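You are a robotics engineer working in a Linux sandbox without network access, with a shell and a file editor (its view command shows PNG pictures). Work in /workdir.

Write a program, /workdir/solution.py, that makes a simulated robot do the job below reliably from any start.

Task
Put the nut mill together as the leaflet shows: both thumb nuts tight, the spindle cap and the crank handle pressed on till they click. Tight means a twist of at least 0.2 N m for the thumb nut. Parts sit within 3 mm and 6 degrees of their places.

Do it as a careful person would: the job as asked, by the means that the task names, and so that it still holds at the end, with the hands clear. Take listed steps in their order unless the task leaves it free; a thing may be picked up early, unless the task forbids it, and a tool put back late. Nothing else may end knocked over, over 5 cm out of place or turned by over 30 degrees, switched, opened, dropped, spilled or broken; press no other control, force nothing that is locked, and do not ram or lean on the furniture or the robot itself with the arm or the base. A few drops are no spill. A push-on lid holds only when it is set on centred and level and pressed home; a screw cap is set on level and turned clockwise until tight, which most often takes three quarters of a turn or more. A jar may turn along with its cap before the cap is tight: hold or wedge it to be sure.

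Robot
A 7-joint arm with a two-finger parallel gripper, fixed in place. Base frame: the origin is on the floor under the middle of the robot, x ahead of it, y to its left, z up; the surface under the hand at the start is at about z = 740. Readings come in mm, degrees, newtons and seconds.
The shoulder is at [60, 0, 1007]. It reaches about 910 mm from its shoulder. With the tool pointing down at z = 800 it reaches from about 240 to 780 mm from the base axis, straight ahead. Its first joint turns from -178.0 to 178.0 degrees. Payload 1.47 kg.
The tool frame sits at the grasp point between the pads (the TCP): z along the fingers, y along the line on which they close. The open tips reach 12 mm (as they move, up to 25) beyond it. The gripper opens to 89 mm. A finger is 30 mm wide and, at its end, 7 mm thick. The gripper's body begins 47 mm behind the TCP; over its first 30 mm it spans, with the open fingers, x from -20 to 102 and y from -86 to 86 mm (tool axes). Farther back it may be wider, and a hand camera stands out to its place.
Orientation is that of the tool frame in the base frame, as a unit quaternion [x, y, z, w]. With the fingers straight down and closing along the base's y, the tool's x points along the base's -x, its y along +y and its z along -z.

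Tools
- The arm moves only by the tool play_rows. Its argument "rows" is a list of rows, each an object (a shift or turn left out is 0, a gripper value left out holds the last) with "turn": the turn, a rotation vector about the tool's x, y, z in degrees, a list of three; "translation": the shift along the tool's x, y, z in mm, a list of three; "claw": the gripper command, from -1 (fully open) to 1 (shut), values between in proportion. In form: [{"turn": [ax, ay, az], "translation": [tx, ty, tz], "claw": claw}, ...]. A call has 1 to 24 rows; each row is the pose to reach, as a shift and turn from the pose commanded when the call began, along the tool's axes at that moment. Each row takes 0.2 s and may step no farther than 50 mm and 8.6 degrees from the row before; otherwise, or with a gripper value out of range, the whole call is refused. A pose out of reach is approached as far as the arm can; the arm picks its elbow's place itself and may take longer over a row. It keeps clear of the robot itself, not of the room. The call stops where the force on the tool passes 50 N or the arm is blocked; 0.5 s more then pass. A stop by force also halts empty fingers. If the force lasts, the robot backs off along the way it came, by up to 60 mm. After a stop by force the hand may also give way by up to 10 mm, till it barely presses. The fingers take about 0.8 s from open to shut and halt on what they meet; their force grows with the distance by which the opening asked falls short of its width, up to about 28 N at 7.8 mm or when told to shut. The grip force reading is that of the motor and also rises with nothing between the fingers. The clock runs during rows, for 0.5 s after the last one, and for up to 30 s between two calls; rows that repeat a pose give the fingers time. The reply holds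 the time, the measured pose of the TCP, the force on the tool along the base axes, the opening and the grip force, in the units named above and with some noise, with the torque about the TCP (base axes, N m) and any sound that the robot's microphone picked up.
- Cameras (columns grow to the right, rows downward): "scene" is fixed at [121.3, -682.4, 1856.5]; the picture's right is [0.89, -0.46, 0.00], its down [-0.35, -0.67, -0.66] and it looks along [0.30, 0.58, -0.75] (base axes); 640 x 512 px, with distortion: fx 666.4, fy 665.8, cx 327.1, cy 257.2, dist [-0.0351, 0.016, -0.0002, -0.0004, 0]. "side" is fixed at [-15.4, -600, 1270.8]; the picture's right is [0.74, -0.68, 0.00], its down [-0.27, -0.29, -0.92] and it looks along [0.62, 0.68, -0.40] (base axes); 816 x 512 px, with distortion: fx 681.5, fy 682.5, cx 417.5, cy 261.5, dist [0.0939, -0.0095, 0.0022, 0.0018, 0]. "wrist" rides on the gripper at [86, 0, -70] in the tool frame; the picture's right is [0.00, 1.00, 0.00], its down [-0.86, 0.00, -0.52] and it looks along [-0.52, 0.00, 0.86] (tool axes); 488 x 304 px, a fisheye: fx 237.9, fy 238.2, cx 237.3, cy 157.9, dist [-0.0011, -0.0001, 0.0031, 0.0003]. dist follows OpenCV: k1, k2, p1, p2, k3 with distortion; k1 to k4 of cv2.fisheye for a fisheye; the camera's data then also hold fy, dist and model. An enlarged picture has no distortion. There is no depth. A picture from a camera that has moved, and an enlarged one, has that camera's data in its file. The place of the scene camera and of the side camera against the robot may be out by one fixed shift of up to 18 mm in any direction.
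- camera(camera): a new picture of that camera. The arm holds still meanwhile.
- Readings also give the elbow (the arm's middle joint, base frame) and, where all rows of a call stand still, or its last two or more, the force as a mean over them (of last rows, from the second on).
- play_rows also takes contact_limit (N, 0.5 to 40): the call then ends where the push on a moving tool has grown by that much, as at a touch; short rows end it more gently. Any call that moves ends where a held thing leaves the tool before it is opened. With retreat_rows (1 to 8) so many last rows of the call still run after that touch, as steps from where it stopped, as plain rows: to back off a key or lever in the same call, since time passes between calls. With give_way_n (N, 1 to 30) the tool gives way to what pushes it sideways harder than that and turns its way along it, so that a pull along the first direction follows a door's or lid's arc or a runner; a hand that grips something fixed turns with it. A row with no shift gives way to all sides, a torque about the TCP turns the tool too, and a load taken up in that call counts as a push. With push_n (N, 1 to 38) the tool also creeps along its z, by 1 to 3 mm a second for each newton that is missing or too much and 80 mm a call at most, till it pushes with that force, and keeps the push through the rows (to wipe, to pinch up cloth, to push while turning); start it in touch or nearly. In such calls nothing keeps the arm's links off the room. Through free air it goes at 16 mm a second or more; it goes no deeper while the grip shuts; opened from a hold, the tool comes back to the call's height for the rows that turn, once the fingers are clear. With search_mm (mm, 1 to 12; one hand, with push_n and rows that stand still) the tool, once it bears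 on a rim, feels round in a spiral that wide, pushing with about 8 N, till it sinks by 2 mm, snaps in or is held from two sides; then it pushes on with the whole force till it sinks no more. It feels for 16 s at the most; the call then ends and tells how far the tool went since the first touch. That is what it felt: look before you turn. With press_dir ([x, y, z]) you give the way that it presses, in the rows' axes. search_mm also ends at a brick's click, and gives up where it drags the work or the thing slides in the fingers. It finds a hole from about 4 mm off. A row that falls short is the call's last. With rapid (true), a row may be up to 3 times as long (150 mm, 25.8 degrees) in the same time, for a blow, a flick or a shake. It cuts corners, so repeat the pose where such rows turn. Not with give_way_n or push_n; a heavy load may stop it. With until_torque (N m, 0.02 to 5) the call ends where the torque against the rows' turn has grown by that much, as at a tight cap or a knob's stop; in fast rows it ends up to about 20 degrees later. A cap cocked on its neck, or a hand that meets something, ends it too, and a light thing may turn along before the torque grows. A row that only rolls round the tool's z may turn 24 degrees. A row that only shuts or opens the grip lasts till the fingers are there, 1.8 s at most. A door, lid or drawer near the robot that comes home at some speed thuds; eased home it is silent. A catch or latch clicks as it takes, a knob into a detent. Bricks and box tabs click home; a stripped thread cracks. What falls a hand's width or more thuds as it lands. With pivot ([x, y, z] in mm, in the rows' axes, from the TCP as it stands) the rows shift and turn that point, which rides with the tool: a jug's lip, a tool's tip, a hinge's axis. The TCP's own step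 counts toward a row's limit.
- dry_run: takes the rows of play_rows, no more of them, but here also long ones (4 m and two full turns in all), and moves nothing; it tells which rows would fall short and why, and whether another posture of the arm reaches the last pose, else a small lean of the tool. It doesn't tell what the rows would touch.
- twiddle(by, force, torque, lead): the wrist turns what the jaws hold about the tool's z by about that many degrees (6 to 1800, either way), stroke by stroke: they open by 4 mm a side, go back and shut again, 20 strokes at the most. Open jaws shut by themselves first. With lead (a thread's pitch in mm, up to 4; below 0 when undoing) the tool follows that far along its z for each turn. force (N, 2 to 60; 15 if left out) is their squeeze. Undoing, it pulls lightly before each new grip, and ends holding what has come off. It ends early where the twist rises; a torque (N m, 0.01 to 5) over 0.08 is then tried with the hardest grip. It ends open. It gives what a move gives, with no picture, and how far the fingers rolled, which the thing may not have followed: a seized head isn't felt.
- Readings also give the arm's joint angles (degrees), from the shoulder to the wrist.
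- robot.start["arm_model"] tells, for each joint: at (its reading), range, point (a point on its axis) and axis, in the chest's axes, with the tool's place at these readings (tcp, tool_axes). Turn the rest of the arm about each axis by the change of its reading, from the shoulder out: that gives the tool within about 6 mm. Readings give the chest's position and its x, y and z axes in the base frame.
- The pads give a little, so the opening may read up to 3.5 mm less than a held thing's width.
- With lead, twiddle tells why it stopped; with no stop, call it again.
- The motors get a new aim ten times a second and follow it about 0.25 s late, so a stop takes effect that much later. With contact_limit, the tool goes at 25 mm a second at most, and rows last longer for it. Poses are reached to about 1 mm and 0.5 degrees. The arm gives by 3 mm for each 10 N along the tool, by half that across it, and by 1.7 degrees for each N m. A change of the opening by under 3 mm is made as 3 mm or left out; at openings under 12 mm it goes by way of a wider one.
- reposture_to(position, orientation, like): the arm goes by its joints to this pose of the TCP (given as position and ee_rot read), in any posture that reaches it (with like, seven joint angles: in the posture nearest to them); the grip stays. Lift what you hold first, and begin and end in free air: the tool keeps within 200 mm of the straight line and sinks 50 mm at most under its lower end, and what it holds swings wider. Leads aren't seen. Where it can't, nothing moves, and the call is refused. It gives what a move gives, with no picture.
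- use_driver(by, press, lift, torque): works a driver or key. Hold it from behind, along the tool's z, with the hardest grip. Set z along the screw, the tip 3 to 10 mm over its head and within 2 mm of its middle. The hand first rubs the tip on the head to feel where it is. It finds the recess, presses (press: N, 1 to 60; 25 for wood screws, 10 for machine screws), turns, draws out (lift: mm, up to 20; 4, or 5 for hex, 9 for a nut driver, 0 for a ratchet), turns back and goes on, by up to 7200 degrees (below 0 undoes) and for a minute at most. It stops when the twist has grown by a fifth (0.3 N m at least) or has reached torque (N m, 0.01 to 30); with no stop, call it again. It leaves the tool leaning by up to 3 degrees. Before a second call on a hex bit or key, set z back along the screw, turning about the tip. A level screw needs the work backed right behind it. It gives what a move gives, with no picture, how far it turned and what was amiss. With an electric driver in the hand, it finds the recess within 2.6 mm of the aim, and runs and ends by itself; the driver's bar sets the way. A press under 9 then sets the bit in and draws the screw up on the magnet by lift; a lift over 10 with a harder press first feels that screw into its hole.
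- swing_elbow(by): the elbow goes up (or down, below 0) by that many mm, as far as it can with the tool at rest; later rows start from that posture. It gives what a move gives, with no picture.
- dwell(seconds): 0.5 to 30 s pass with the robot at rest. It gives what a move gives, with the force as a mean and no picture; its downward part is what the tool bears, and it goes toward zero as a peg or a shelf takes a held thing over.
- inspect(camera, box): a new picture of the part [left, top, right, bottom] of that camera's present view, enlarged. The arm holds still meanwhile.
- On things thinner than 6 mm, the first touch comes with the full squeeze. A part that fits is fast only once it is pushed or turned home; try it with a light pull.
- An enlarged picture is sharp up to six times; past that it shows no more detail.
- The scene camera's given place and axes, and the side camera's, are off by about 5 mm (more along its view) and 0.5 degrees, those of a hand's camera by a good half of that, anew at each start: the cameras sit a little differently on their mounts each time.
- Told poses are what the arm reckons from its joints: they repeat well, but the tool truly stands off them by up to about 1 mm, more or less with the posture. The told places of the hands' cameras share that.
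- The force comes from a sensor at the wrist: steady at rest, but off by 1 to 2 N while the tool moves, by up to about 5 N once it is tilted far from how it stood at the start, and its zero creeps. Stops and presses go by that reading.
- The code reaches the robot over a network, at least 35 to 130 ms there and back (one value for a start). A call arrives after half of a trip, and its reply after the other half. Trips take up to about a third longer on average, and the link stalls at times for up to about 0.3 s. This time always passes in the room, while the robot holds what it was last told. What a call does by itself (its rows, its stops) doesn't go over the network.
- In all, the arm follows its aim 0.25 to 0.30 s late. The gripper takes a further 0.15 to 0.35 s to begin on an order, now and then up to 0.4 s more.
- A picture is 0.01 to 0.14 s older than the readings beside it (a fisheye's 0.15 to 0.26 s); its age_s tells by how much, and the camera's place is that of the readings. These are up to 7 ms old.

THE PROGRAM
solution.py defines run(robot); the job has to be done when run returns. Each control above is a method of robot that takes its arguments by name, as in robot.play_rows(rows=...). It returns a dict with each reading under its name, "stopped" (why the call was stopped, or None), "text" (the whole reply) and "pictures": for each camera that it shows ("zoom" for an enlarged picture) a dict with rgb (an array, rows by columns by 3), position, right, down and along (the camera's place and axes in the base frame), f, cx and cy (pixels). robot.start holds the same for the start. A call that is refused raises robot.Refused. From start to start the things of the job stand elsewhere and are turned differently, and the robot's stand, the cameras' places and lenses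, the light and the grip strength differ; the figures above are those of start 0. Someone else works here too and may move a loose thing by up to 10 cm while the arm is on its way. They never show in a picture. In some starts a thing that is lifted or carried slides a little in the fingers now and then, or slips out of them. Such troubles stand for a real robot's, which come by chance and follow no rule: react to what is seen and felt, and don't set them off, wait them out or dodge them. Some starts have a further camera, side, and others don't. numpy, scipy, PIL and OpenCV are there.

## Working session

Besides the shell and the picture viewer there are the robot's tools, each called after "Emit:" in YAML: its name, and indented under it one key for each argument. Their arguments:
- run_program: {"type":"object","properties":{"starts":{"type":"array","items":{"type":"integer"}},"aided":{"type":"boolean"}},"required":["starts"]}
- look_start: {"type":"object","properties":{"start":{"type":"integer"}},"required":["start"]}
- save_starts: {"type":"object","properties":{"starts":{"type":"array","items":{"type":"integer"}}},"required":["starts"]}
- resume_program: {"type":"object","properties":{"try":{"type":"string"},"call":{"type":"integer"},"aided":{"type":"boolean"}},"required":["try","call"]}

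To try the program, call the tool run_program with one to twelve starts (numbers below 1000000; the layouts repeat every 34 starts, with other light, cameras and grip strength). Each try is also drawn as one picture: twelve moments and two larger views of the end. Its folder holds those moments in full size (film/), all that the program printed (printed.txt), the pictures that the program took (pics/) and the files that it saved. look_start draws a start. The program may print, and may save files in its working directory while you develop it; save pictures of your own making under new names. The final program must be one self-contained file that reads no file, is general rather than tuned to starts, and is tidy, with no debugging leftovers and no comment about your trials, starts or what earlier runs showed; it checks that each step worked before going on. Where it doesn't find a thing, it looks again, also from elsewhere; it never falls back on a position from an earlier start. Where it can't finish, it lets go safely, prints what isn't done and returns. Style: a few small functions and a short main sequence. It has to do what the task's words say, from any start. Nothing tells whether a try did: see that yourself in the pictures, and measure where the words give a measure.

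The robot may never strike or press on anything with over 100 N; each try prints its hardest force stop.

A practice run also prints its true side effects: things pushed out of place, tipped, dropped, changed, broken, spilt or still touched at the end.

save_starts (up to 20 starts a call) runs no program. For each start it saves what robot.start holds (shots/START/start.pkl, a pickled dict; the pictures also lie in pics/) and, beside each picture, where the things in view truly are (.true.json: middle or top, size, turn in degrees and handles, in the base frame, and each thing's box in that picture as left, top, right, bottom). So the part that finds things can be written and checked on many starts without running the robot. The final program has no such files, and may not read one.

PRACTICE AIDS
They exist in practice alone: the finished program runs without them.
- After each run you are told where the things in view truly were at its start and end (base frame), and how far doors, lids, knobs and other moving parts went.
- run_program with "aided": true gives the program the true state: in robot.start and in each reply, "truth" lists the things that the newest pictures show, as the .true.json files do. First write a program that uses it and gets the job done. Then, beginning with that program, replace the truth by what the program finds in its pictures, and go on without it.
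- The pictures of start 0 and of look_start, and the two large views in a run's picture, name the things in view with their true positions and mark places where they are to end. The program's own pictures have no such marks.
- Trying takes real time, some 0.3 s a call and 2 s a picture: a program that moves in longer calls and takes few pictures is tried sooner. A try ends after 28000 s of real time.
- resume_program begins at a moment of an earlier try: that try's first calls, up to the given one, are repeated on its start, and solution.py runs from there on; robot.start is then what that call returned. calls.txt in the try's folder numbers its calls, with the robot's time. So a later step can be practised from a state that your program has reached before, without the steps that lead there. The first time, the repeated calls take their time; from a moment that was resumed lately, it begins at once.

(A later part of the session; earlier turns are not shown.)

```bash
cd /workdir; cat src/d_hand.py src/g_bench.py dev/common.py dev/m_full.py
```

```text
# ---------------------------------------------------------------- the arm

SHOTS = []  # dev
class Mishap(Exception):
    """Something did not go as planned."""


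class Hand:
    """Moves the tool to poses in the base frame and takes pictures with the wrist camera."""

    def __init__(self, robot):
        self.robot, self.load, self.held, self.heard = robot, None, None, ""
        self.read(robot.start)
        self.aim = self.pose
        self.lens = robot.start["pictures"]["wrist"]
        self.mount = inv(self.pose) @ camera_pose(self.lens)

    def read(self, reply):
        self.reply = reply
        self.pose = frame(reply["position"], Rotation.from_quat(reply["ee_rot"]).as_rotvec(degrees=True))
        self.opening, self.joints = reply["gripper_width"], reply["joint angles"]
        self.force = np.array(reply.get("mean force", reply["contact_force"]))
        self.heard += str(reply.get("sound") or "")
        if self.load:
            self.load.pose = self.pose @ self.held
        if extra(self): log("      >", [x[:150] for x in extra(self)], self.force, self.opening)  # dev
        return reply["stopped"]

    def follow(self, poses, opening=None, **options):
        """Plays the poses as rows; returns why the arm stopped, if it did."""
        for first in range(0, len(poses), 24):
            steps = inv(self.aim) @ np.array(poses[first:first + 24])
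            rows = [{"translation": s[:3, 3].tolist(), "turn": turn_of(s).tolist()} for s in steps]
            if opening is not None:
                rows[0]["claw"] = float(np.clip(1 - opening / 44.5, -1, 1))
            stopped = self.read(self.robot.play_rows(rows=rows, **options))
            self.aim = self.pose if stopped else self.aim @ steps[-1]
            if self.load and self.opening < self.least:
                self.load = None
                raise Mishap("the part has slipped out of the fingers")
            if stopped:
                return stopped
        return None

    def travel(self, poses, opening=None):
        """A move through free air that ends at rest."""
        stopped = self.follow(poses + poses[-1:] * 2, opening)
        if stopped:
            raise Mishap(stopped)

    def line(self, goal, step=30, opening=None):
        self.travel(straight(self.aim, goal, step), opening)

    def rise(self, height):
        """Goes up until the TCP is that high over the table, gently at first."""
        total = TABLE + height - self.aim[2, 3]
        if total > 1:
            heights = [h for h in (6, 14, 24, 38) if h < total] + list(np.arange(total, 38, -30)[::-1])
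            self.travel([raised(self.aim, h) for h in heights or [total]])

    def swing(self, goal, opening=None):
        """Goes round the arm's column, and keeps the wrist off the end of its travel."""
        start, end = polar(self.aim), polar(goal)
        start[3] += 360 * round((-self.joints[6] - start[3]) / 360)
        change = abs(end - start)
        n = int(max(np.hypot(norm(change[1:3]), np.radians(change[0]) * max(start[1], end[1])) / 40,
                    norm([abs((end - start)[[0, 3]].sum()), change[4]]) / 7.5)) + 1
        poses = [hand_pose(apply(flat(yaw=azimuth), (radius, 0, z)), azimuth + roll, lean)
                 for azimuth, radius, z, roll, lean in np.linspace(start, end, n + 1)]
        self.travel(straight(self.aim, poses[0]) + poses[1:] + straight(poses[-1], goal), opening)

    def feel(self, goal, step, limit):
        """Goes straight towards the goal; tells whether something stopped the tool."""
        stopped = self.follow(straight(self.aim, goal, step), contact_limit=limit)
        self.follow([self.aim] * 2)
        log("      feel", bool(stopped), "left", (self.pose - goal)[:3, 3], "f", self.force, self.opening)  # dev
        return bool(stopped)

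    def grasp(self, thing, grip):
        """Shuts the fingers, which centres the thing between them."""
        self.follow([self.aim], 0)
        log("   grasped", self.opening, self.force)  # dev
        if abs(self.opening - grip.width) > 3:
            raise Mishap(f"the {thing.kind} is not in the fingers")
        held = inv(self.pose) @ thing.pose
        self.load, self.held, self.least = thing, frame((0, -(held @ grip.tool)[1, 3], 0)) @ held, grip.width / 2
        self.pads = flat(*apply(grip.tool, (0, 0, tip_reach(grip.width) - 6)), polar(grip.tool)[[0, 3]].sum())

    def release(self):
        self.load = None
        self.follow([self.aim], open_for(self.opening))

    def bring(self, pose):
        """The tool pose that puts the load at that pose."""
        return pose @ inv(self.held)

    def untwist(self, goal):
        """Takes the goal pose in the arm's plain posture, elbow up."""
        azimuth, _, _, roll, _ = polar(goal)
        self.read(self.robot.reposture_to(position=goal[:3, 3].tolist(), like=[azimuth, -5, 0, 105, 0, 70, -roll],
                                          orientation=Rotation.from_matrix(goal[:3, :3]).as_quat().tolist()))
        self.aim = goal

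    def twisted(self):
        """Whether the elbow has drifted out of the plane between shoulder and tool."""
        return abs(apply(flat(yaw=-bearing(self.pose[:3, 3])), self.reply["elbow"])[1]) > 45

    def picture(self, box):
        picture = self.robot.inspect(camera="wrist", box=[int(v) for v in box])["pictures"]["zoom"]
        SHOTS.append((self.pose, self.opening))  # dev
        return View(picture, self.pose, self.mount, self.opening)

    def look(self, thing, margin):
        """An enlarged picture of the thing and margin mm around it."""
        local = apply(inv(self.pose @ self.mount) @ thing.pose, thing.shape.skin)
        off_axis = norm(local[:, :2]) + 1e-9
        pixels = local[:, :2] * (np.arctan2(off_axis, local[:, 2]) / off_axis * self.lens["f"])[:, None]
        pixels += self.lens["cx"], self.lens["cy"]
        pad = max(margin * self.lens["f"] / norm(local).min(), 12)
        size = np.array(self.lens["rgb"].shape[1::-1])
        return self.picture([*np.clip(pixels.min(0) - pad, 0, size - 40), *np.clip(pixels.max(0) + pad, 40, size)])


def straight(start, goal, step=30):
    shift, turn = goal[:3, 3] - start[:3, 3], turn_of(inv(start) @ goal)
    n = int(max(norm(shift) / step, norm(turn) / 8)) + 1
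    return [frame(shift * k / n) @ start @ frame(turn=turn * k / n) for k in range(1, n + 1)]


def polar(pose):
    """Azimuth, radius, height, roll against the arm's plane and lean of a tool pose."""
    azimuth, heading = bearing(pose[:3, 3]), bearing(pose[:3, 1]) + 90
    return np.array([azimuth, norm(pose[:2, 3]), pose[2, 3], wrap(heading - azimuth), np.degrees(np.arcsin(pose[2, 0]))])


# ---------------------------------------------------------------- keeping track of the table

SEEN = 0.38


def spots(azimuths, radii):
    return [(azimuth, radius) for k, azimuth in enumerate(azimuths) for radius in radii[::(-1) ** k]]


SWEEPS = [spots((39, 13, -13, -39), (350, 515, 700, 890)), spots((-52, -26, 0, 26, 52), (400, 600, 800))]


def survey(hand, places):
    """Two pictures of the table at each azimuth and radius."""
    hand.rise(310)
    views, z = [], hand.aim[2, 3] if hand.load else TABLE + 310
    for azimuth, radius in places:
        reach, lean = (np.interp(radius, (350, 515, 700, 890), v) for v in ((380, 480, 600, 720), (0, 10, 20, 30)))
        hand.swing(raised(hand_pose(apply(flat(yaw=azimuth), (reach, 0, z)), azimuth, lean), 0))
        views += [hand.picture(box) for box in ((60, 0, 245, 185), (230, 0, 415, 185))]
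    return views


def views_around(hand, base):
    azimuth, views = bearing(base.place), []
    hand.swing(hand_pose(base.place + 310 * UP, azimuth))
    hand.untwist(hand.aim)
    for roll, height in ((-135, 230), (-45, 300), (45, 230), (135, 300)):
        hand.swing(hand_pose(apply(flat(*base.place, azimuth + roll), (30, 0, height)), azimuth + roll))
        views.append(hand.look(base, 25))
    return views


def first_look(hand):
    """Finds the base and calibrates the camera on it; returns the base and the pictures of the table."""
    told = hand.mount.copy()
    hand.rise(360)
    hand.untwist(hand_pose(apply(flat(yaw=39), (380, 0, TABLE + 360)), 39))
    for places in SWEEPS * 2:
        views = survey(hand, places)
        base = find(Chart(views), Thing("base", flat(z=TABLE), base_shape()), [])
        if base and calibrate(base, views_around(hand, base), views) > 0.55:
            return base, views
        hand.mount[:] = told
    raise Mishap("the base cannot be found")


class Bench:
    """What is known of the table: the mill as far as it is built, and the things around it."""

    def __init__(self, hand):
        self.hand = hand
        self.mill, views = first_look(hand)
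        chart, missing = Chart(views), []
        self.things = [self.mill] + find_leaflet(chart)
        for kind in list(COLOURS)[1:]:
            for _ in range(2 if kind in ("nut", "sleeve") else 1):
                model = Thing(kind, flat(z=TABLE))
                thing = find(chart, model, self.things)
                (self.things if thing else missing).append(thing or model)
        parts = [t for t in self.things if t.kind != "leaflet"]
        refine(parts, views, self.things, reaches=(1.5, 1, 0.7, 0.5), calibrate=True)
        log("mount", hand.mount[:3, 3], turn_of(hand.mount))  # dev
        self.area = ConvexHull(np.concatenate([apply(t.pose, t.shape.skin)[:, :2] for t in parts]))
        for thing in missing:
            self.search(thing, SWEEPS[::-1])
            self.things.append(thing)

    def others(self, thing):
        return [t for t in self.things if t is not thing]

    def search(self, thing, sweeps=None):
        """Looks for a thing that has moved: near its last place, then all over the table."""
        azimuth, radius = bearing(thing.place), norm(thing.place[:2])
        known = [t for t in self.others(thing) if t is not self.hand.load]
        for places in sweeps or [spots((azimuth - 8, azimuth + 8), (radius - 60, radius + 60))] + SWEEPS:
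            found = find(Chart(survey(self.hand, places)), Thing(thing.kind, flat(z=TABLE), thing.shape), known)
            if found:
                thing.pose = found.pose
                return
        raise Mishap(f"the {thing.kind} cannot be found")

    def measure(self, thing, view, shifts, slack, others, blur=0.7, pivot=np.eye(4)):
        """How well the view shows the thing within the shifts of its pose, and in which pose it does."""
        trial = Thing(thing.kind, thing.pose, thing.shape)
        snap(trial, [view], pivot @ shifts @ inv(pivot), others, blur)
        met = refine([trial], [view], others, slack, (2, 1.5, 1, 0.7, 0.5, 0.4, 0.4), pivot=pivot)
        score = snap(trial, [view], np.eye(4)[None], others, 0.7)
        log("   see", thing.kind, float(score), float(met), "d", (trial.place - thing.place) @ view.tool[:3, :3], "turn", turn_of(inv(thing.pose) @ trial.pose), versus(self.hand, trial))  # dev
        shot(view, [trial], others, thing.kind)  # dev
        note(self, trial, thing.pose, score, others)  # dev
        return score, trial.pose

    def sight(self, thing, reach, others=None):
        """Measures a resting thing that is at most reach mm off; tells whether it was seen."""
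        shifts = shift_grid(reach, reach / 8, np.arange(-3, 3.1) if thing.kind in SYMMETRY else [0])
        view = self.hand.look(thing, reach + 6)
        score, pose = self.measure(thing, view, shifts, ON_TABLE, others or self.others(thing), max(reach / 7, 0.6))
        if score > SEEN:
            thing.pose = pose
        return score > SEEN

    def sight_load(self):
        """Measures how the load sits in the fingers. It may have slid down, or, less likely, askew."""
        hand, load = self.hand, self.hand.load
        view = hand.look(load, 16)
        down = np.array([flat(z=z) for z in np.arange(-13, 3, 0.5)])
        score, pose = self.measure(load, view, down, (0.07, 1, 3, 0.3, 0.2, 1), [self.mill], pivot=hand.pads)
        askew = np.array([frame((x, 0, z), (0, pitch, 0)) for x in range(-6, 7) for z in range(-20, 4) for pitch in range(-18, 19, 2)])
        rival, other = self.measure(load, view, askew, (3, 1, 3, 0.5, 2, 1), [self.mill], pivot=hand.pads)
        if max(score, rival) < SEEN:
            raise Mishap(f"the {load.kind} is not seen in the fingers")
        load.pose = other if rival > score + 0.1 or score < SEEN else pose
        hand.held = inv(hand.pose) @ load.pose

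    def sight_on_mill(self, part, seat, span):
        """Looks for the part on its seat and up to span mm above; returns its height there, or None."""
        trial = Thing(part.kind, self.mill.pose @ seat)
        view, slack = self.hand.look(trial, 10 + span / 2), (0.1, 0.1, 1, 0.1, 0.1, 2)
        seated = self.measure(trial, view, shift_grid(2 if part.kind == "cup" else 0.5, 0.5), slack, [self.mill])
        high = self.measure(trial, view, np.array([flat(z=z) for z in np.arange(4, span, 0.5)]), slack, [self.mill])
        score, pose = high if high[0] > seated[0] + 0.05 else seated
        log("SEAT", part.kind, float(seated[0]), float(high[0]), (inv(trial.pose) @ pose)[:3, 3], versus(self.hand, trial, True))  # dev
        if score < SEEN:
            return None
        part.pose = pose
        return pose[2, 3] - trial.place[2]


import pickle, json, os
from PIL import Image
np.set_printoptions(precision=2, suppress=True, linewidth=200)
NAMES={'nut mill base':'base','meal cup':'cup','mill deck':'deck','burr ring':'burr ring','burr spindle':'spindle','feed auger':'auger','copper hopper':'hopper','spacer sleeve':'sleeve','mill bridge':'bridge','blue thrust collar':'collar','red setting ring':'red ring','mill crank':'crank','thumb nut':'nut','spindle cap':'cap','handle':'handle'}
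def from_truth(t):
    k=NAMES[t['name']]; off={'cup':(0,11,0),'crank':(-32.75,0,0)}.get(k,(0,0,0))
    return Thing(k,flat(t['centre'][0],t['centre'][1],t['foot_top_z'][0],t['yaw'])@frame(off))
CALLS=[0]
class Counted:
    def __init__(s,r): s.r=r; s.start=r.start; s.Refused=r.Refused
    def __getattr__(s,n):
        def f(**k):
            out=getattr(s.r,n)(**k); CALLS[0]+=1; return out
        return f
def shot(view,things,others,name):
    im=np.clip(np.exp(view.image)-20,0,255).astype(np.uint8).copy()
    for t in things:
        rows=view.edges(t,others)
        for u,v in view.pixels(apply(t.pose,rows[:,:3])) if len(rows) else (): im[int(round(v)),int(round(u))]=(255,0,255)
    Image.fromarray(im).save('o%03d_%s.png'%(CALLS[0],name.replace(' ','_')))
def extra(h): return [l for l in h.reply['text'].split('\n') if l.split(':')[0] not in('truth','stops so far','t','position','ee_rot','contact_force','mean force','torque','gripper_width','gripper_force','joint angles','elbow','chest position','chest axes') and not l.startswith('joints allow') and 'changed by as much as was asked' not in l]
def log(*a):
    with open('log.txt','a') as f: print('[%d]'%CALLS[0],*[('%.2f'%x if isinstance(x,float) else x) for x in a],file=f)
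    if a[0] in ('DONE','FAILED'): print(*a)
def versus(h,t,scene=False):
    tr=h.robot.camera(camera='scene').get('truth',[]) if scene and AIDED[0] else h.reply.get('truth',[])
    k={'stand':'spindle'}.get(t.kind,t.kind)
    c=[x for x in tr if NAMES.get(x['name'])==k]
    if not c: return ''
    x=min(c,key=lambda x:norm(np.array(x['centre'])-t.place)); p=from_truth(x)
    if scene:
        b=[from_truth(y) for y in tr if y['name']=='nut mill base']
        return 'TRUE %s tilt %s yaw %s'%((inv(b[0].pose)@p.pose)[:3,3].round(1) if b else x['centre'],x['tilt'],wrap(x['yaw']-yaw_of(b[0].pose)).round() if b else '')
    return 'err %s t%s'%((t.place-p.place).round(1),x['tilt'])
AIDED=[False]
def save(bench,k):
    h=bench.hand
    pickle.dump((CALLS[0],k,{a:v for a,v in h.__dict__.items() if a not in('robot','reply')},[(t.kind,t.pose,t.shape.__dict__ if t.kind=='base' else None) for t in bench.things],bench.area.points,{a:v for a,v in bench.__dict__.items() if a not in ('hand','things','mill','area')}),open('state%02d.pkl'%k,'wb')); log('=== step',k,'t',h.reply['t'])
def restore(robot,f):
    CALLS[0],k,d,ts,pts,rest=pickle.load(open(f,'rb')); h=Hand.__new__(Hand); h.__dict__.update(d); h.robot=robot; h.reply=robot.start
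    b=Bench.__new__(Bench); b.__dict__.update(rest); b.hand=h; b.things=[]; b.area=ConvexHull(pts)
    for kind,p,sd in ts:
        t=Thing(kind,p)
        if sd: t.shape=Shape(); t.shape.__dict__.update(sd); b.mill=t
        b.things.append(t)
    return b,k

MEAS=[]
def note(b,t,before,score,others):
    h=b.hand
    MEAS.append(dict(shot=len(SHOTS)-1,call=CALLS[0],kind=t.kind,before=before,after=t.pose.copy(),score=score,others=[(o.kind,o.pose.copy()) for o in others],load=h.load is t,pads=getattr(h,'pads',None),truth=h.reply.get('truth'),step=STEP[0],mount=h.mount.copy()))
STEP=[0]
RESUME=None
def run(robot):
    AIDED[0]='truth' in robot.start
    robot=Counted(robot)
    try:
        bench,first=restore(robot,RESUME) if RESUME else (Bench(Hand(robot)),0)
        for k in range(first,len(STEPS)):
            STEP[0]=k; save(bench,k); fit(bench,STEPS[k])
        log('DONE')
    except Mishap as m: log('FAILED',m)
    finally: pickle.dump((SHOTS,MEAS),open('meas.pkl','wb'))
```

```bash
cd /workdir; cat src/a_geom.py src/b_shapes.py src/c_fit.py
```

```text
"""Puts the nut mill together, guided by edge models of its parts in the wrist camera."""
import collections
import functools
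import itertools

import cv2
import numpy as np
from scipy.spatial import ConvexHull
from scipy.spatial.transform import Rotation

TABLE = 740.0
UP = np.array([0.0, 0.0, 1.0])


# ---------------------------------------------------------------- poses (4 x 4; mm, degrees)

def frame(position=(0, 0, 0), turn=(0, 0, 0)):
    pose = np.eye(4)
    pose[:3, :3] = Rotation.from_rotvec(turn, degrees=True).as_matrix()
    pose[:3, 3] = position
    return pose


def flat(x=0.0, y=0.0, z=0.0, yaw=0.0):
    return frame((x, y, z), (0, 0, yaw))


def above(pose, height):
    return frame(height * UP) @ pose


def inv(pose):
    return np.linalg.inv(pose)


def apply(pose, points):
    return np.asarray(points, float) @ pose[:3, :3].T + pose[:3, 3]


def turn_of(pose):
    return Rotation.from_matrix(pose[:3, :3]).as_rotvec(degrees=True)


def yaw_of(pose):
    return np.degrees(np.arctan2(pose[1, 0], pose[0, 0]))


def tilt_of(pose):
    return np.degrees(np.arccos(np.clip(pose[2, 2], -1, 1)))


def bearing(point):
    return np.degrees(np.arctan2(point[1], point[0]))


def wrap(angle, period=360):
    return (angle + period / 2) % period - period / 2


def norm(vectors):
    return np.linalg.norm(vectors, axis=-1)


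def hand_pose(position, heading, lean=0.0):
    """Fingers down, camera side towards heading and raised by lean."""
    return flat(*position, heading) @ frame(turn=(0, -lean, 0)) @ frame(turn=(180, 0, 0))


# ---------------------------------------------------------------- shapes

class Shape:
    """Convex pieces that hide and obstruct, with the edges and outlines that a camera sees of them."""

    def __init__(self):
        self.hulls, self.cones = [], []
        self.edges = np.zeros((0, 6))
        self.skin = np.zeros((0, 3))
        self.tags = []  # dev

    def line(self, a, b):
        a, b = np.array(a, float), np.array(b, float)
        n = max(2, int(norm(b - a) / 2.5))
        points = a + np.outer((np.arange(n) + 0.5) / n, b - a)
        self.edges = np.r_[self.edges, np.c_[points, np.tile((b - a) / norm(b - a), (n, 1))]]
        self.tags += [('line', tuple(a.tolist()), tuple(b.tolist()))] * n  # dev
        return self

    def circle(self, radius, z, x=0.0, y=0.0):
        angle = np.linspace(0, 2 * np.pi, int(np.clip(4 * radius, 20, 80)), endpoint=False)
        c, s, o = np.cos(angle), np.sin(angle), 0 * angle
        self.edges = np.r_[self.edges, np.c_[x + radius * c, y + radius * s, z + o, -s, c, o]]
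        self.tags += [('circle', radius, z, x, y)] * len(c)  # dev
        return self

    def solid(self, corners):
        self.hulls.append(np.unique(ConvexHull(corners).equations.round(5), axis=0))
        return self

    def lump(self, corners):
        """A convex piece whose edges are not looked for."""
        for a, b in itertools.combinations(np.array(corners, float), 2):
            self.skin = np.r_[self.skin, np.linspace(a, b, int(norm(b - a) / 25) + 2)]
        return self.solid(corners)

    def box(self, xs, ys, zs, drawn=True):
        corners = np.array(list(itertools.product(xs, ys, zs)), float)
        for a, b in itertools.combinations(corners, 2):
            if np.count_nonzero(a != b) == 1:
                self.skin = np.r_[self.skin, np.linspace(a, b, int(norm(b - a) / 5) + 2)]
                if drawn:
                    self.line(a, b)
        return self.solid(corners)

    def lathe(self, profile, x=0.0, y=0.0):
        """A convex body of revolution from (radius, z) pairs."""
        angle = np.linspace(0, 2 * np.pi, 16, endpoint=False)

        def ring(r, z):
            return np.c_[x + r * np.cos(angle), y + r * np.sin(angle), z + 0 * angle]

        for low, high in zip(profile, profile[1:]):
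            if high[1] - low[1] > 3:
                self.cones.append((x, y, *low, *high))
            for r, z in np.linspace(low, high, int((high[1] - low[1]) / 6) + 2):
                self.skin = np.r_[self.skin, ring(r, z)[::1 if r > 7 else 4]]
        return self.solid(np.concatenate([ring(*p) for p in profile]))

    def turned(self, profile, x=0.0, y=0.0):
        for radius, z in profile:
            self.circle(radius, z, x, y)
        return self.lathe(profile, x, y)

    def tube(self, radius, height, bore, chamfer=0.8):
        self.circle(bore, height - chamfer).circle(bore + chamfer, height)
        return self.turned([(radius, 0.5), (radius, height - chamfer), (radius - chamfer, height)])

    def add(self, other, pose):
        """Joins an upright shape on."""
        self.hulls += [planes @ inv(pose) for planes in other.hulls]
        self.edges = np.r_[self.edges, np.c_[apply(pose, other.edges[:, :3]), other.edges[:, 3:] @ pose[:3, :3].T]]
        self.skin = np.r_[self.skin, apply(pose, other.skin)]
        self.tags += other.tags  # dev
        for x, y, r0, z0, r1, z1 in other.cones:
            x, y, rise = apply(pose, (x, y, 0))
            self.cones.append((x, y, r0, z0 + rise, r1, z1 + rise))
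        return self

    @property
    def top(self):
        return self.skin[:, 2].max()

    def outline(self, eye):
        """Edge points with tangents, including the flanks of round pieces as seen from eye."""
        rows = [self.edges]
        self.cone_tags = []  # dev
        for x, y, r0, z0, r1, z1 in self.cones:
            slope = (r1 - r0) / (z1 - z0)
            cosine = (r0 + slope * (eye[2] - z0)) / (np.hypot(eye[0] - x, eye[1] - y) + 1e-9)
            for side in (-1, 1) if abs(cosine) < 0.9 else ():
                angle = np.arctan2(eye[1] - y, eye[0] - x) + side * np.arccos(cosine)
                along = np.array([slope * np.cos(angle), slope * np.sin(angle), 1])
                foot = np.array([x + r0 * np.cos(angle), y + r0 * np.sin(angle), z0])
                n = int(np.clip((z1 - z0) / 1.5, 3, 30))
                points = foot + np.outer((np.arange(n) + 0.5) / n * (z1 - z0), along)
                rows.append(np.c_[points, np.tile(along / norm(along), (n, 1))])
                self.cone_tags += [('cone', x, y, r0, z0, r1, z1)] * n  # dev
        return np.concatenate(rows)

    def hides(self, points, eye, margin):
        """Which points lie behind the shape, grown by margin, as seen from eye."""
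        hidden = np.zeros(len(points), bool)
        for planes in self.hulls:
            start = points @ planes[:, :3].T + planes[:, 3] - margin
            rate = (eye - points) @ planes[:, :3].T + 1e-9
            cross = -start / rate
            enter = np.where(rate < 0, cross, 0).max(1).clip(0)
            hidden |= enter < np.where(rate > 0, cross, 1).min(1).clip(None, 1)
        return hidden

    def distance(self, points):
        return np.min([(points @ h[:, :3].T + h[:, 3]).max(1) for h in self.hulls], 0)


def tip_reach(opening):
    """How far the finger tips stand beyond the TCP."""
    return np.sqrt(55 ** 2 - (opening / 2 - 9.5) ** 2) - 29.5


@functools.lru_cache(None)
def gripper_shape(opening, with_camera=True):
    shape, tip, pad = Shape(), tip_reach(opening), opening / 2
    knuckle = (53 + 0.73 * pad, tip - 66 - 0.3 * pad)
    for side in (-1, 1):
        for half, outline in (
                (16, [(pad, tip), (pad + 7.5, tip), (pad + 7.5, tip - 40), (pad, tip - 40)]),
                (9, [(pad + 7, tip - 8), (pad + 14, tip - 8), (pad + 14, tip - 40), (pad + 7, tip - 40)]),
                (16, [(pad + 2, tip - 39), (pad + 17, tip - 39), (pad + 17, tip - 50), (min(12, pad + 2), -50), (38, -50)]),
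                (9, [(pad + 17, tip - 42), (pad + 34, tip - 60), knuckle, (knuckle[0], knuckle[1] - 12), (45, -98), (38, -50)])):
            shape.lump([(x, side * y, z) for x in (-half, half) for y, z in outline])
    shape.lump([(x * half, y, z) for half, z in ((22, -47), (38, -140), (38, -230)) for x in (-1, 1) for y in (-51, 51)])
    if with_camera:
        shape.box((-57, -30), (-17, 17), (-121, -79), False).box((74, 111), (-15, 15), (-104, -64), False)
        shape.lump([(x, y, z) for x, z in ((35, -130), (35, -112), (85, -85), (85, -100)) for y in (-6, 6)])
    return shape


def leaflet_shape():
    shape, slope = Shape(), np.array([0, 0.5, 0.866])
    for up in (4, 12.5, 100, 188):
        shape.line(up * slope - (201, 0, 0), up * slope + (201, 0, 0))
    for x in (-210.5, -201, -120.8, -40.3, 40.3, 120.8, 201, 210.5):
        shape.line(12 * slope + (x, 0, 0), 188 * slope + (x, 0, 0))
    shape.skin = np.array([up * slope + (x, 0, 0) for x in (-211, 211) for up in range(0, 311, 10)])
    return shape.solid(np.r_[shape.skin, [(-211, 155, 0), (211, 155, 0)]])


STUD, STUD_TOP, WALL_TOP, FLOOR = 50.0, 170.0, 64.0, 10.0


def base_shape():
    shape = Shape().box((-66, 66), (-66, 66), (0, FLOOR)).box((-42, 42), (46.6, 57.3), (FLOOR, WALL_TOP))
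    for side in (-1, 1):
        shape.box((side * 42, side * 58), (-52, 57.3), (FLOOR, WALL_TOP))
        shape.turned([(3.9, WALL_TOP), (3.9, STUD_TOP - 1.4), (2.9, STUD_TOP)], side * STUD)
    return shape


def cup_shape():
    shape = Shape().box((-40, 40), (-46, 46), (0, 48)).box((-9, 9), (-68, -46), (16, 32), False)
    corners = [(-36, -42, 48), (36, -42, 48), (36, 42, 48), (-36, 42, 48)]
    for a, b in zip(corners, corners[1:] + corners[:1]):
        shape.line(a, b)
    return shape


def deck_shape():
    shape = Shape().box((-58, 58), (-52, 52), (0, 6)).circle(4.8, 6, -STUD).circle(4.8, 6, STUD)
    return shape.circle(22.4, 20.2).circle(23.3, 21).turned([(27, 6), (27, 20.2), (26.2, 21)])


def bridge_shape():
    return Shape().box((-64, 64), (-14, 14), (0, 8)).circle(5.6, 8).circle(4.8, 8, -STUD).circle(4.8, 8, STUD)


PIN, IN_STAND = 68.0, 7.0


def crank_shape():
    shape = Shape().tube(10.5, 15, 5.4).box((10, 76), (-6.5, 6.5), (0, 7))
    return shape.turned([(3.6, 7), (3.6, 32), (2.6, 33)], PIN)


def spindle_shape():
    shape = Shape().lathe([(4, 0), (4, 6)]).turned([(14.5, 6), (14.5, 10), (8, 34)])
    return shape.turned([(5, 34), (5, 130.5), (3.5, 132)])


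def tip_shape(radius, face, chamfer):
    return Shape().circle(radius, -chamfer).circle(face, 0).lathe([(radius, -20), (radius, -chamfer), (face, 0)])


SHAPES = {
    "base": base_shape(), "cup": cup_shape(), "deck": deck_shape(), "bridge": bridge_shape(),
    "leaflet": leaflet_shape(), "crank": crank_shape(), "spindle": spindle_shape(),
    "stand": Shape().turned([(22, 0), (22, 13)]).add(spindle_shape(), flat(z=IN_STAND)),
    "empty stand": Shape().turned([(22, 0), (22, 13)]),
    "knob": Shape().lathe([(3.5, 0), (3.5, 11)]).turned([(3.5, 11), (8, 15), (8, 21.5)]),
    "stud tip": tip_shape(3.9, 2.9, 1.4), "spindle tip": tip_shape(5, 3.5, 1.5), "pin tip": tip_shape(3.5, 2.6, 1),
    "burr ring": Shape().tube(22, 28, 16, 1.2),
    "auger": Shape().circle(5.5, 31.2).circle(6.3, 32).turned([(9.4, 1), (9.5, 32)]),
    "hopper": Shape().circle(34.8, 52).turned([(26, 0), (26, 18)]).turned([(26, 18), (36, 38), (38, 52)]),
    "sleeve": Shape().tube(9.4, 74, 4.5),
    "nut": Shape().tube(13.4, 14, 4.3),
    "collar": Shape().tube(12, 12, 5.4),
    "red ring": Shape().tube(18, 11, 5.4),
    "cap": Shape().turned([(11, 0), (11, 13.5)]).lathe([(11, 13.5), (3, 18)]),
    "handle": Shape().turned([(12.3, 0), (12.3, 26.5)]).turned([(11.5, 27), (13.5, 33), (11.5, 40)]).lathe([(11.5, 40), (4, 43)]),
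}
SYMMETRY = {"base": 360, "cup": 360, "crank": 360, "leaflet": 360, "deck": 180, "bridge": 180}


# ---------------------------------------------------------------- measuring in pictures

class Thing:
    def __init__(self, kind, pose, shape=None):
        self.kind, self.pose, self.shape = kind, pose, shape or SHAPES[kind]

    @property
    def place(self):
        return self.pose[:3, 3]


def camera_pose(picture):
    pose = np.eye(4)
    axes = np.array([picture["right"], picture["down"], picture["along"]]).T
    pose[:3, :3] = Rotation.from_matrix(axes).as_matrix()
    pose[:3, 3] = picture["position"]
    return pose


def edge_field(image, blur):
    """Edge direction as a doubled angle, of length near 1 on any clear edge."""
    gx, gy = (cv2.Sobel(image, -1, *order, scale=1 / 8) for order in ((1, 0), (0, 1)))
    xx, yy, xy = (cv2.transform(product, np.ones((1, 3))) for product in (gx * gx, gy * gy, gx * gy))
    field = np.dstack([xx - yy, 2 * xy]) / (xx + yy + 0.035 ** 2)[..., None]
    return cv2.GaussianBlur(field, (0, 0), blur)


def sample(image, pixels):
    grid = pixels.reshape(len(pixels), -1, 2).astype(np.float32)
    values = cv2.remap(image, grid, None, cv2.INTER_LINEAR, borderMode=cv2.BORDER_REPLICATE)
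    return values.reshape(*pixels.shape[:-1], -1)


class View:
    """An enlarged wrist picture. mount is the camera's pose on the tool, shared by all views."""

    def __init__(self, picture, tool, mount, opening):
        self.tool, self.mount, self.fingers = tool, mount, gripper_shape(round(opening), False)
        self.focal, self.centre = picture["f"], np.array([picture["cx"], picture["cy"]])
        self.image = cv2.GaussianBlur(np.log(picture["rgb"].astype(np.float32) + 20), (0, 0), 0.75)

    @property
    def camera(self):
        return self.tool @ self.mount

    def pixels(self, points):
        local = cv2.transform(np.reshape(points, (-1, 1, 3)), inv(self.camera)[:3]).reshape(np.shape(points))
        scale = self.focal / local[..., 2].clip(1)
        return np.stack([local[..., 0] * scale + self.centre[0], local[..., 1] * scale + self.centre[1]], -1)

    def scale(self, point):
        """Pixels per mm at that point."""
        return self.focal / max(apply(inv(self.camera), point)[2], 1)

    def inside(self, pixels):
        u, v = pixels[..., 0], pixels[..., 1]
        return (u > 3) & (v > 3) & (u < self.image.shape[1] - 4) & (v < self.image.shape[0] - 4)

    def sees(self, points, others=()):
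        seen = self.inside(self.pixels(points))
        for shape, pose in [(self.fingers, self.tool)] + [(t.shape, t.pose) for t in others]:
            back = inv(pose)
            seen[seen] = ~shape.hides(apply(back, points[seen]), apply(back, self.camera[:3, 3]), 1.0)
        return seen

    def edges(self, thing, others=()):
        """The thing's visible edge points and tangents, in its own frame."""
        eye = apply(inv(thing.pose), self.camera[:3, 3])
        rows = thing.shape.outline(eye)
        tags = np.array(thing.shape.tags + thing.shape.cone_tags + [None], object)[:-1]  # dev
        keep = ~thing.shape.hides(rows[:, :3], eye, -0.25) & self.sees(apply(thing.pose, rows[:, :3]), [t for t in others if t is not thing])
        self.tags = tags[keep]  # dev
        return rows[keep]

    def normals(self, pose, rows):
        pixels = self.pixels(apply(pose, rows[:, :3]))
        along = self.pixels(apply(pose, rows[:, :3] + 0.1 * rows[:, 3:])) - pixels
        return pixels, along[:, ::-1] * (1, -1) / (norm(along)[:, None] + 1e-9)

    def gaps(self, pixels, normals, reach):
        """Signed distance along each normal to the best picture edge within reach, and its weight."""
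        steps = np.arange(-np.ceil(reach) - 1.5, np.ceil(reach) + 2, 0.5)
        line = pixels[:, None] + steps[:, None] * normals[:, None]
        along = (normals[:, ::-1] * (1, -1))[:, None]
        profile = sum(sample(self.image, line + k * along) for k in (-1.5, 0, 1.5)) / 3
        slope = norm(profile[:, 2:] - profile[:, :-2])
        left, mid, right = slope[:, :-2], slope[:, 1:-1], slope[:, 2:]
        offsets = steps[2:-2] + 0.25 * (left - right) / np.minimum(left + right - 2 * mid, -1e-9)
        worth = (mid >= left) * (mid > right) * mid ** 2 / (mid ** 2 + 0.03 ** 2)
        pick = np.arange(len(pixels)), (worth * mid ** 0.3 * np.exp(-(steps[2:-2] / reach) ** 2)).argmax(1)
        return offsets[pick] * (worth[pick] > 0), worth[pick]


def twist_rows(points, directions):
    """How a shift and turn (degrees) of the points moves them along the directions."""
    return np.c_[directions, np.radians(np.cross(points, directions))]


ON_TABLE = (30, 30, 1e-3, 1e-4, 1e-4, 30)


def refine(things, views, others=(), slack=ON_TABLE, reaches=(2, 1.2, 0.8, 0.5, 0.4), calibrate=False, pivot=np.eye(4)):
    """Fits the things' poses, and if asked the camera mount, to the picture edges.

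    slack is how far each shift and turn of the pivot is expected to be off. Returns the share of edge points met."""
    spread = np.r_[(5, 5, 5, 1, 1, 1) if calibrate else [1e-5] * 6, np.tile(slack, len(things))]
    total = np.zeros(len(spread))
    for reach in reaches:
        matrix, vector, met, seen = np.diag(spread ** -2.0), -total * spread ** -2.0, 0, 0
        for view, (k, thing) in itertools.product(views, enumerate(things)):
            rows = view.edges(thing, others)
            if len(rows) < 8:
                continue
            pixels, normals = view.normals(thing.pose, rows)
            width = max(reach * view.scale(thing.place), 1.5)
            gaps, worth = view.gaps(pixels, normals, width)
            into = inv(view.camera) @ thing.pose
            local = apply(into, rows[:, :3])
            pull = np.c_[normals, -(normals * local[:, :2]).sum(1) / local[:, 2]] * view.focal / local[:, 2:]
            slopes = np.zeros((len(rows), len(spread)))
            slopes[:, :6] = -twist_rows(local, pull)
            slopes[:, 6 * k + 6:6 * k + 12] = twist_rows(apply(inv(pivot), rows[:, :3]), pull @ (into @ pivot)[:3, :3])
            weight = worth / (1 + (2 * gaps / width) ** 2) / width ** 2
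            matrix += slopes.T @ (slopes * weight[:, None])
            vector += slopes.T @ (gaps * weight)
            met, seen = met + (worth * (abs(gaps) < width)).sum(), seen + len(rows)
        step = np.linalg.solve(matrix, vector)
        total += step
        views[0].mount[:] = views[0].mount @ frame(step[:3], step[3:6])
        for thing, change in zip(things, step[6:].reshape(-1, 6)):
            thing.pose = thing.pose @ pivot @ frame(change[:3], change[3:]) @ inv(pivot)
    return met / max(seen, 30)


def snap(thing, views, shifts, others=(), blur=1.0):
    """Moves the thing by the best of the shifts (poses in its own frame); returns how well its edges agree."""
    score, count = np.zeros(len(shifts)), 0
    for view in views:
        rows = view.edges(thing, others)
        rows = rows[::len(rows) // 250 + 1]
        if len(rows) < 8:
            continue
        poses = thing.pose @ shifts
        pixels = view.pixels(rows[:, :3] @ poses[:, :3, :3].transpose(0, 2, 1) + poses[:, None, :3, 3])
        (left, top), (right, bottom) = (np.maximum(p, 0).astype(int) for p in (pixels.min((0, 1)) - 12, pixels.max((0, 1)) + 12))
        shrink = np.clip(1.2 / (blur * view.scale(thing.place)), 0.1, 1)
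        small = cv2.resize(view.image[top:bottom, left:right], None, fx=shrink, fy=shrink, interpolation=cv2.INTER_AREA)
        found = sample(edge_field(cv2.GaussianBlur(small, (0, 0), 0.75 - shrink / 2), 0.8), (pixels - (left, top) + 0.5) * shrink - 0.5)
        nx, ny = view.normals(thing.pose, rows)[1].T
        score += found[..., 0] @ (nx * nx - ny * ny) + found[..., 1] @ (2 * nx * ny)
        count += len(rows)
    if count:
        thing.pose = thing.pose @ shifts[score.argmax()]
    return score.max() / max(count, 30 * len(views), 30)


def shift_grid(reach, step, yaws=(0,)):
    line = np.arange(-reach, reach + step / 2, step)
    shifts = np.repeat([flat(yaw=yaw) for yaw in yaws], len(line) ** 2, 0)
    shifts[:, :2, 3] = np.tile(list(itertools.product(line, line)), (len(yaws), 1))
    return shifts
```

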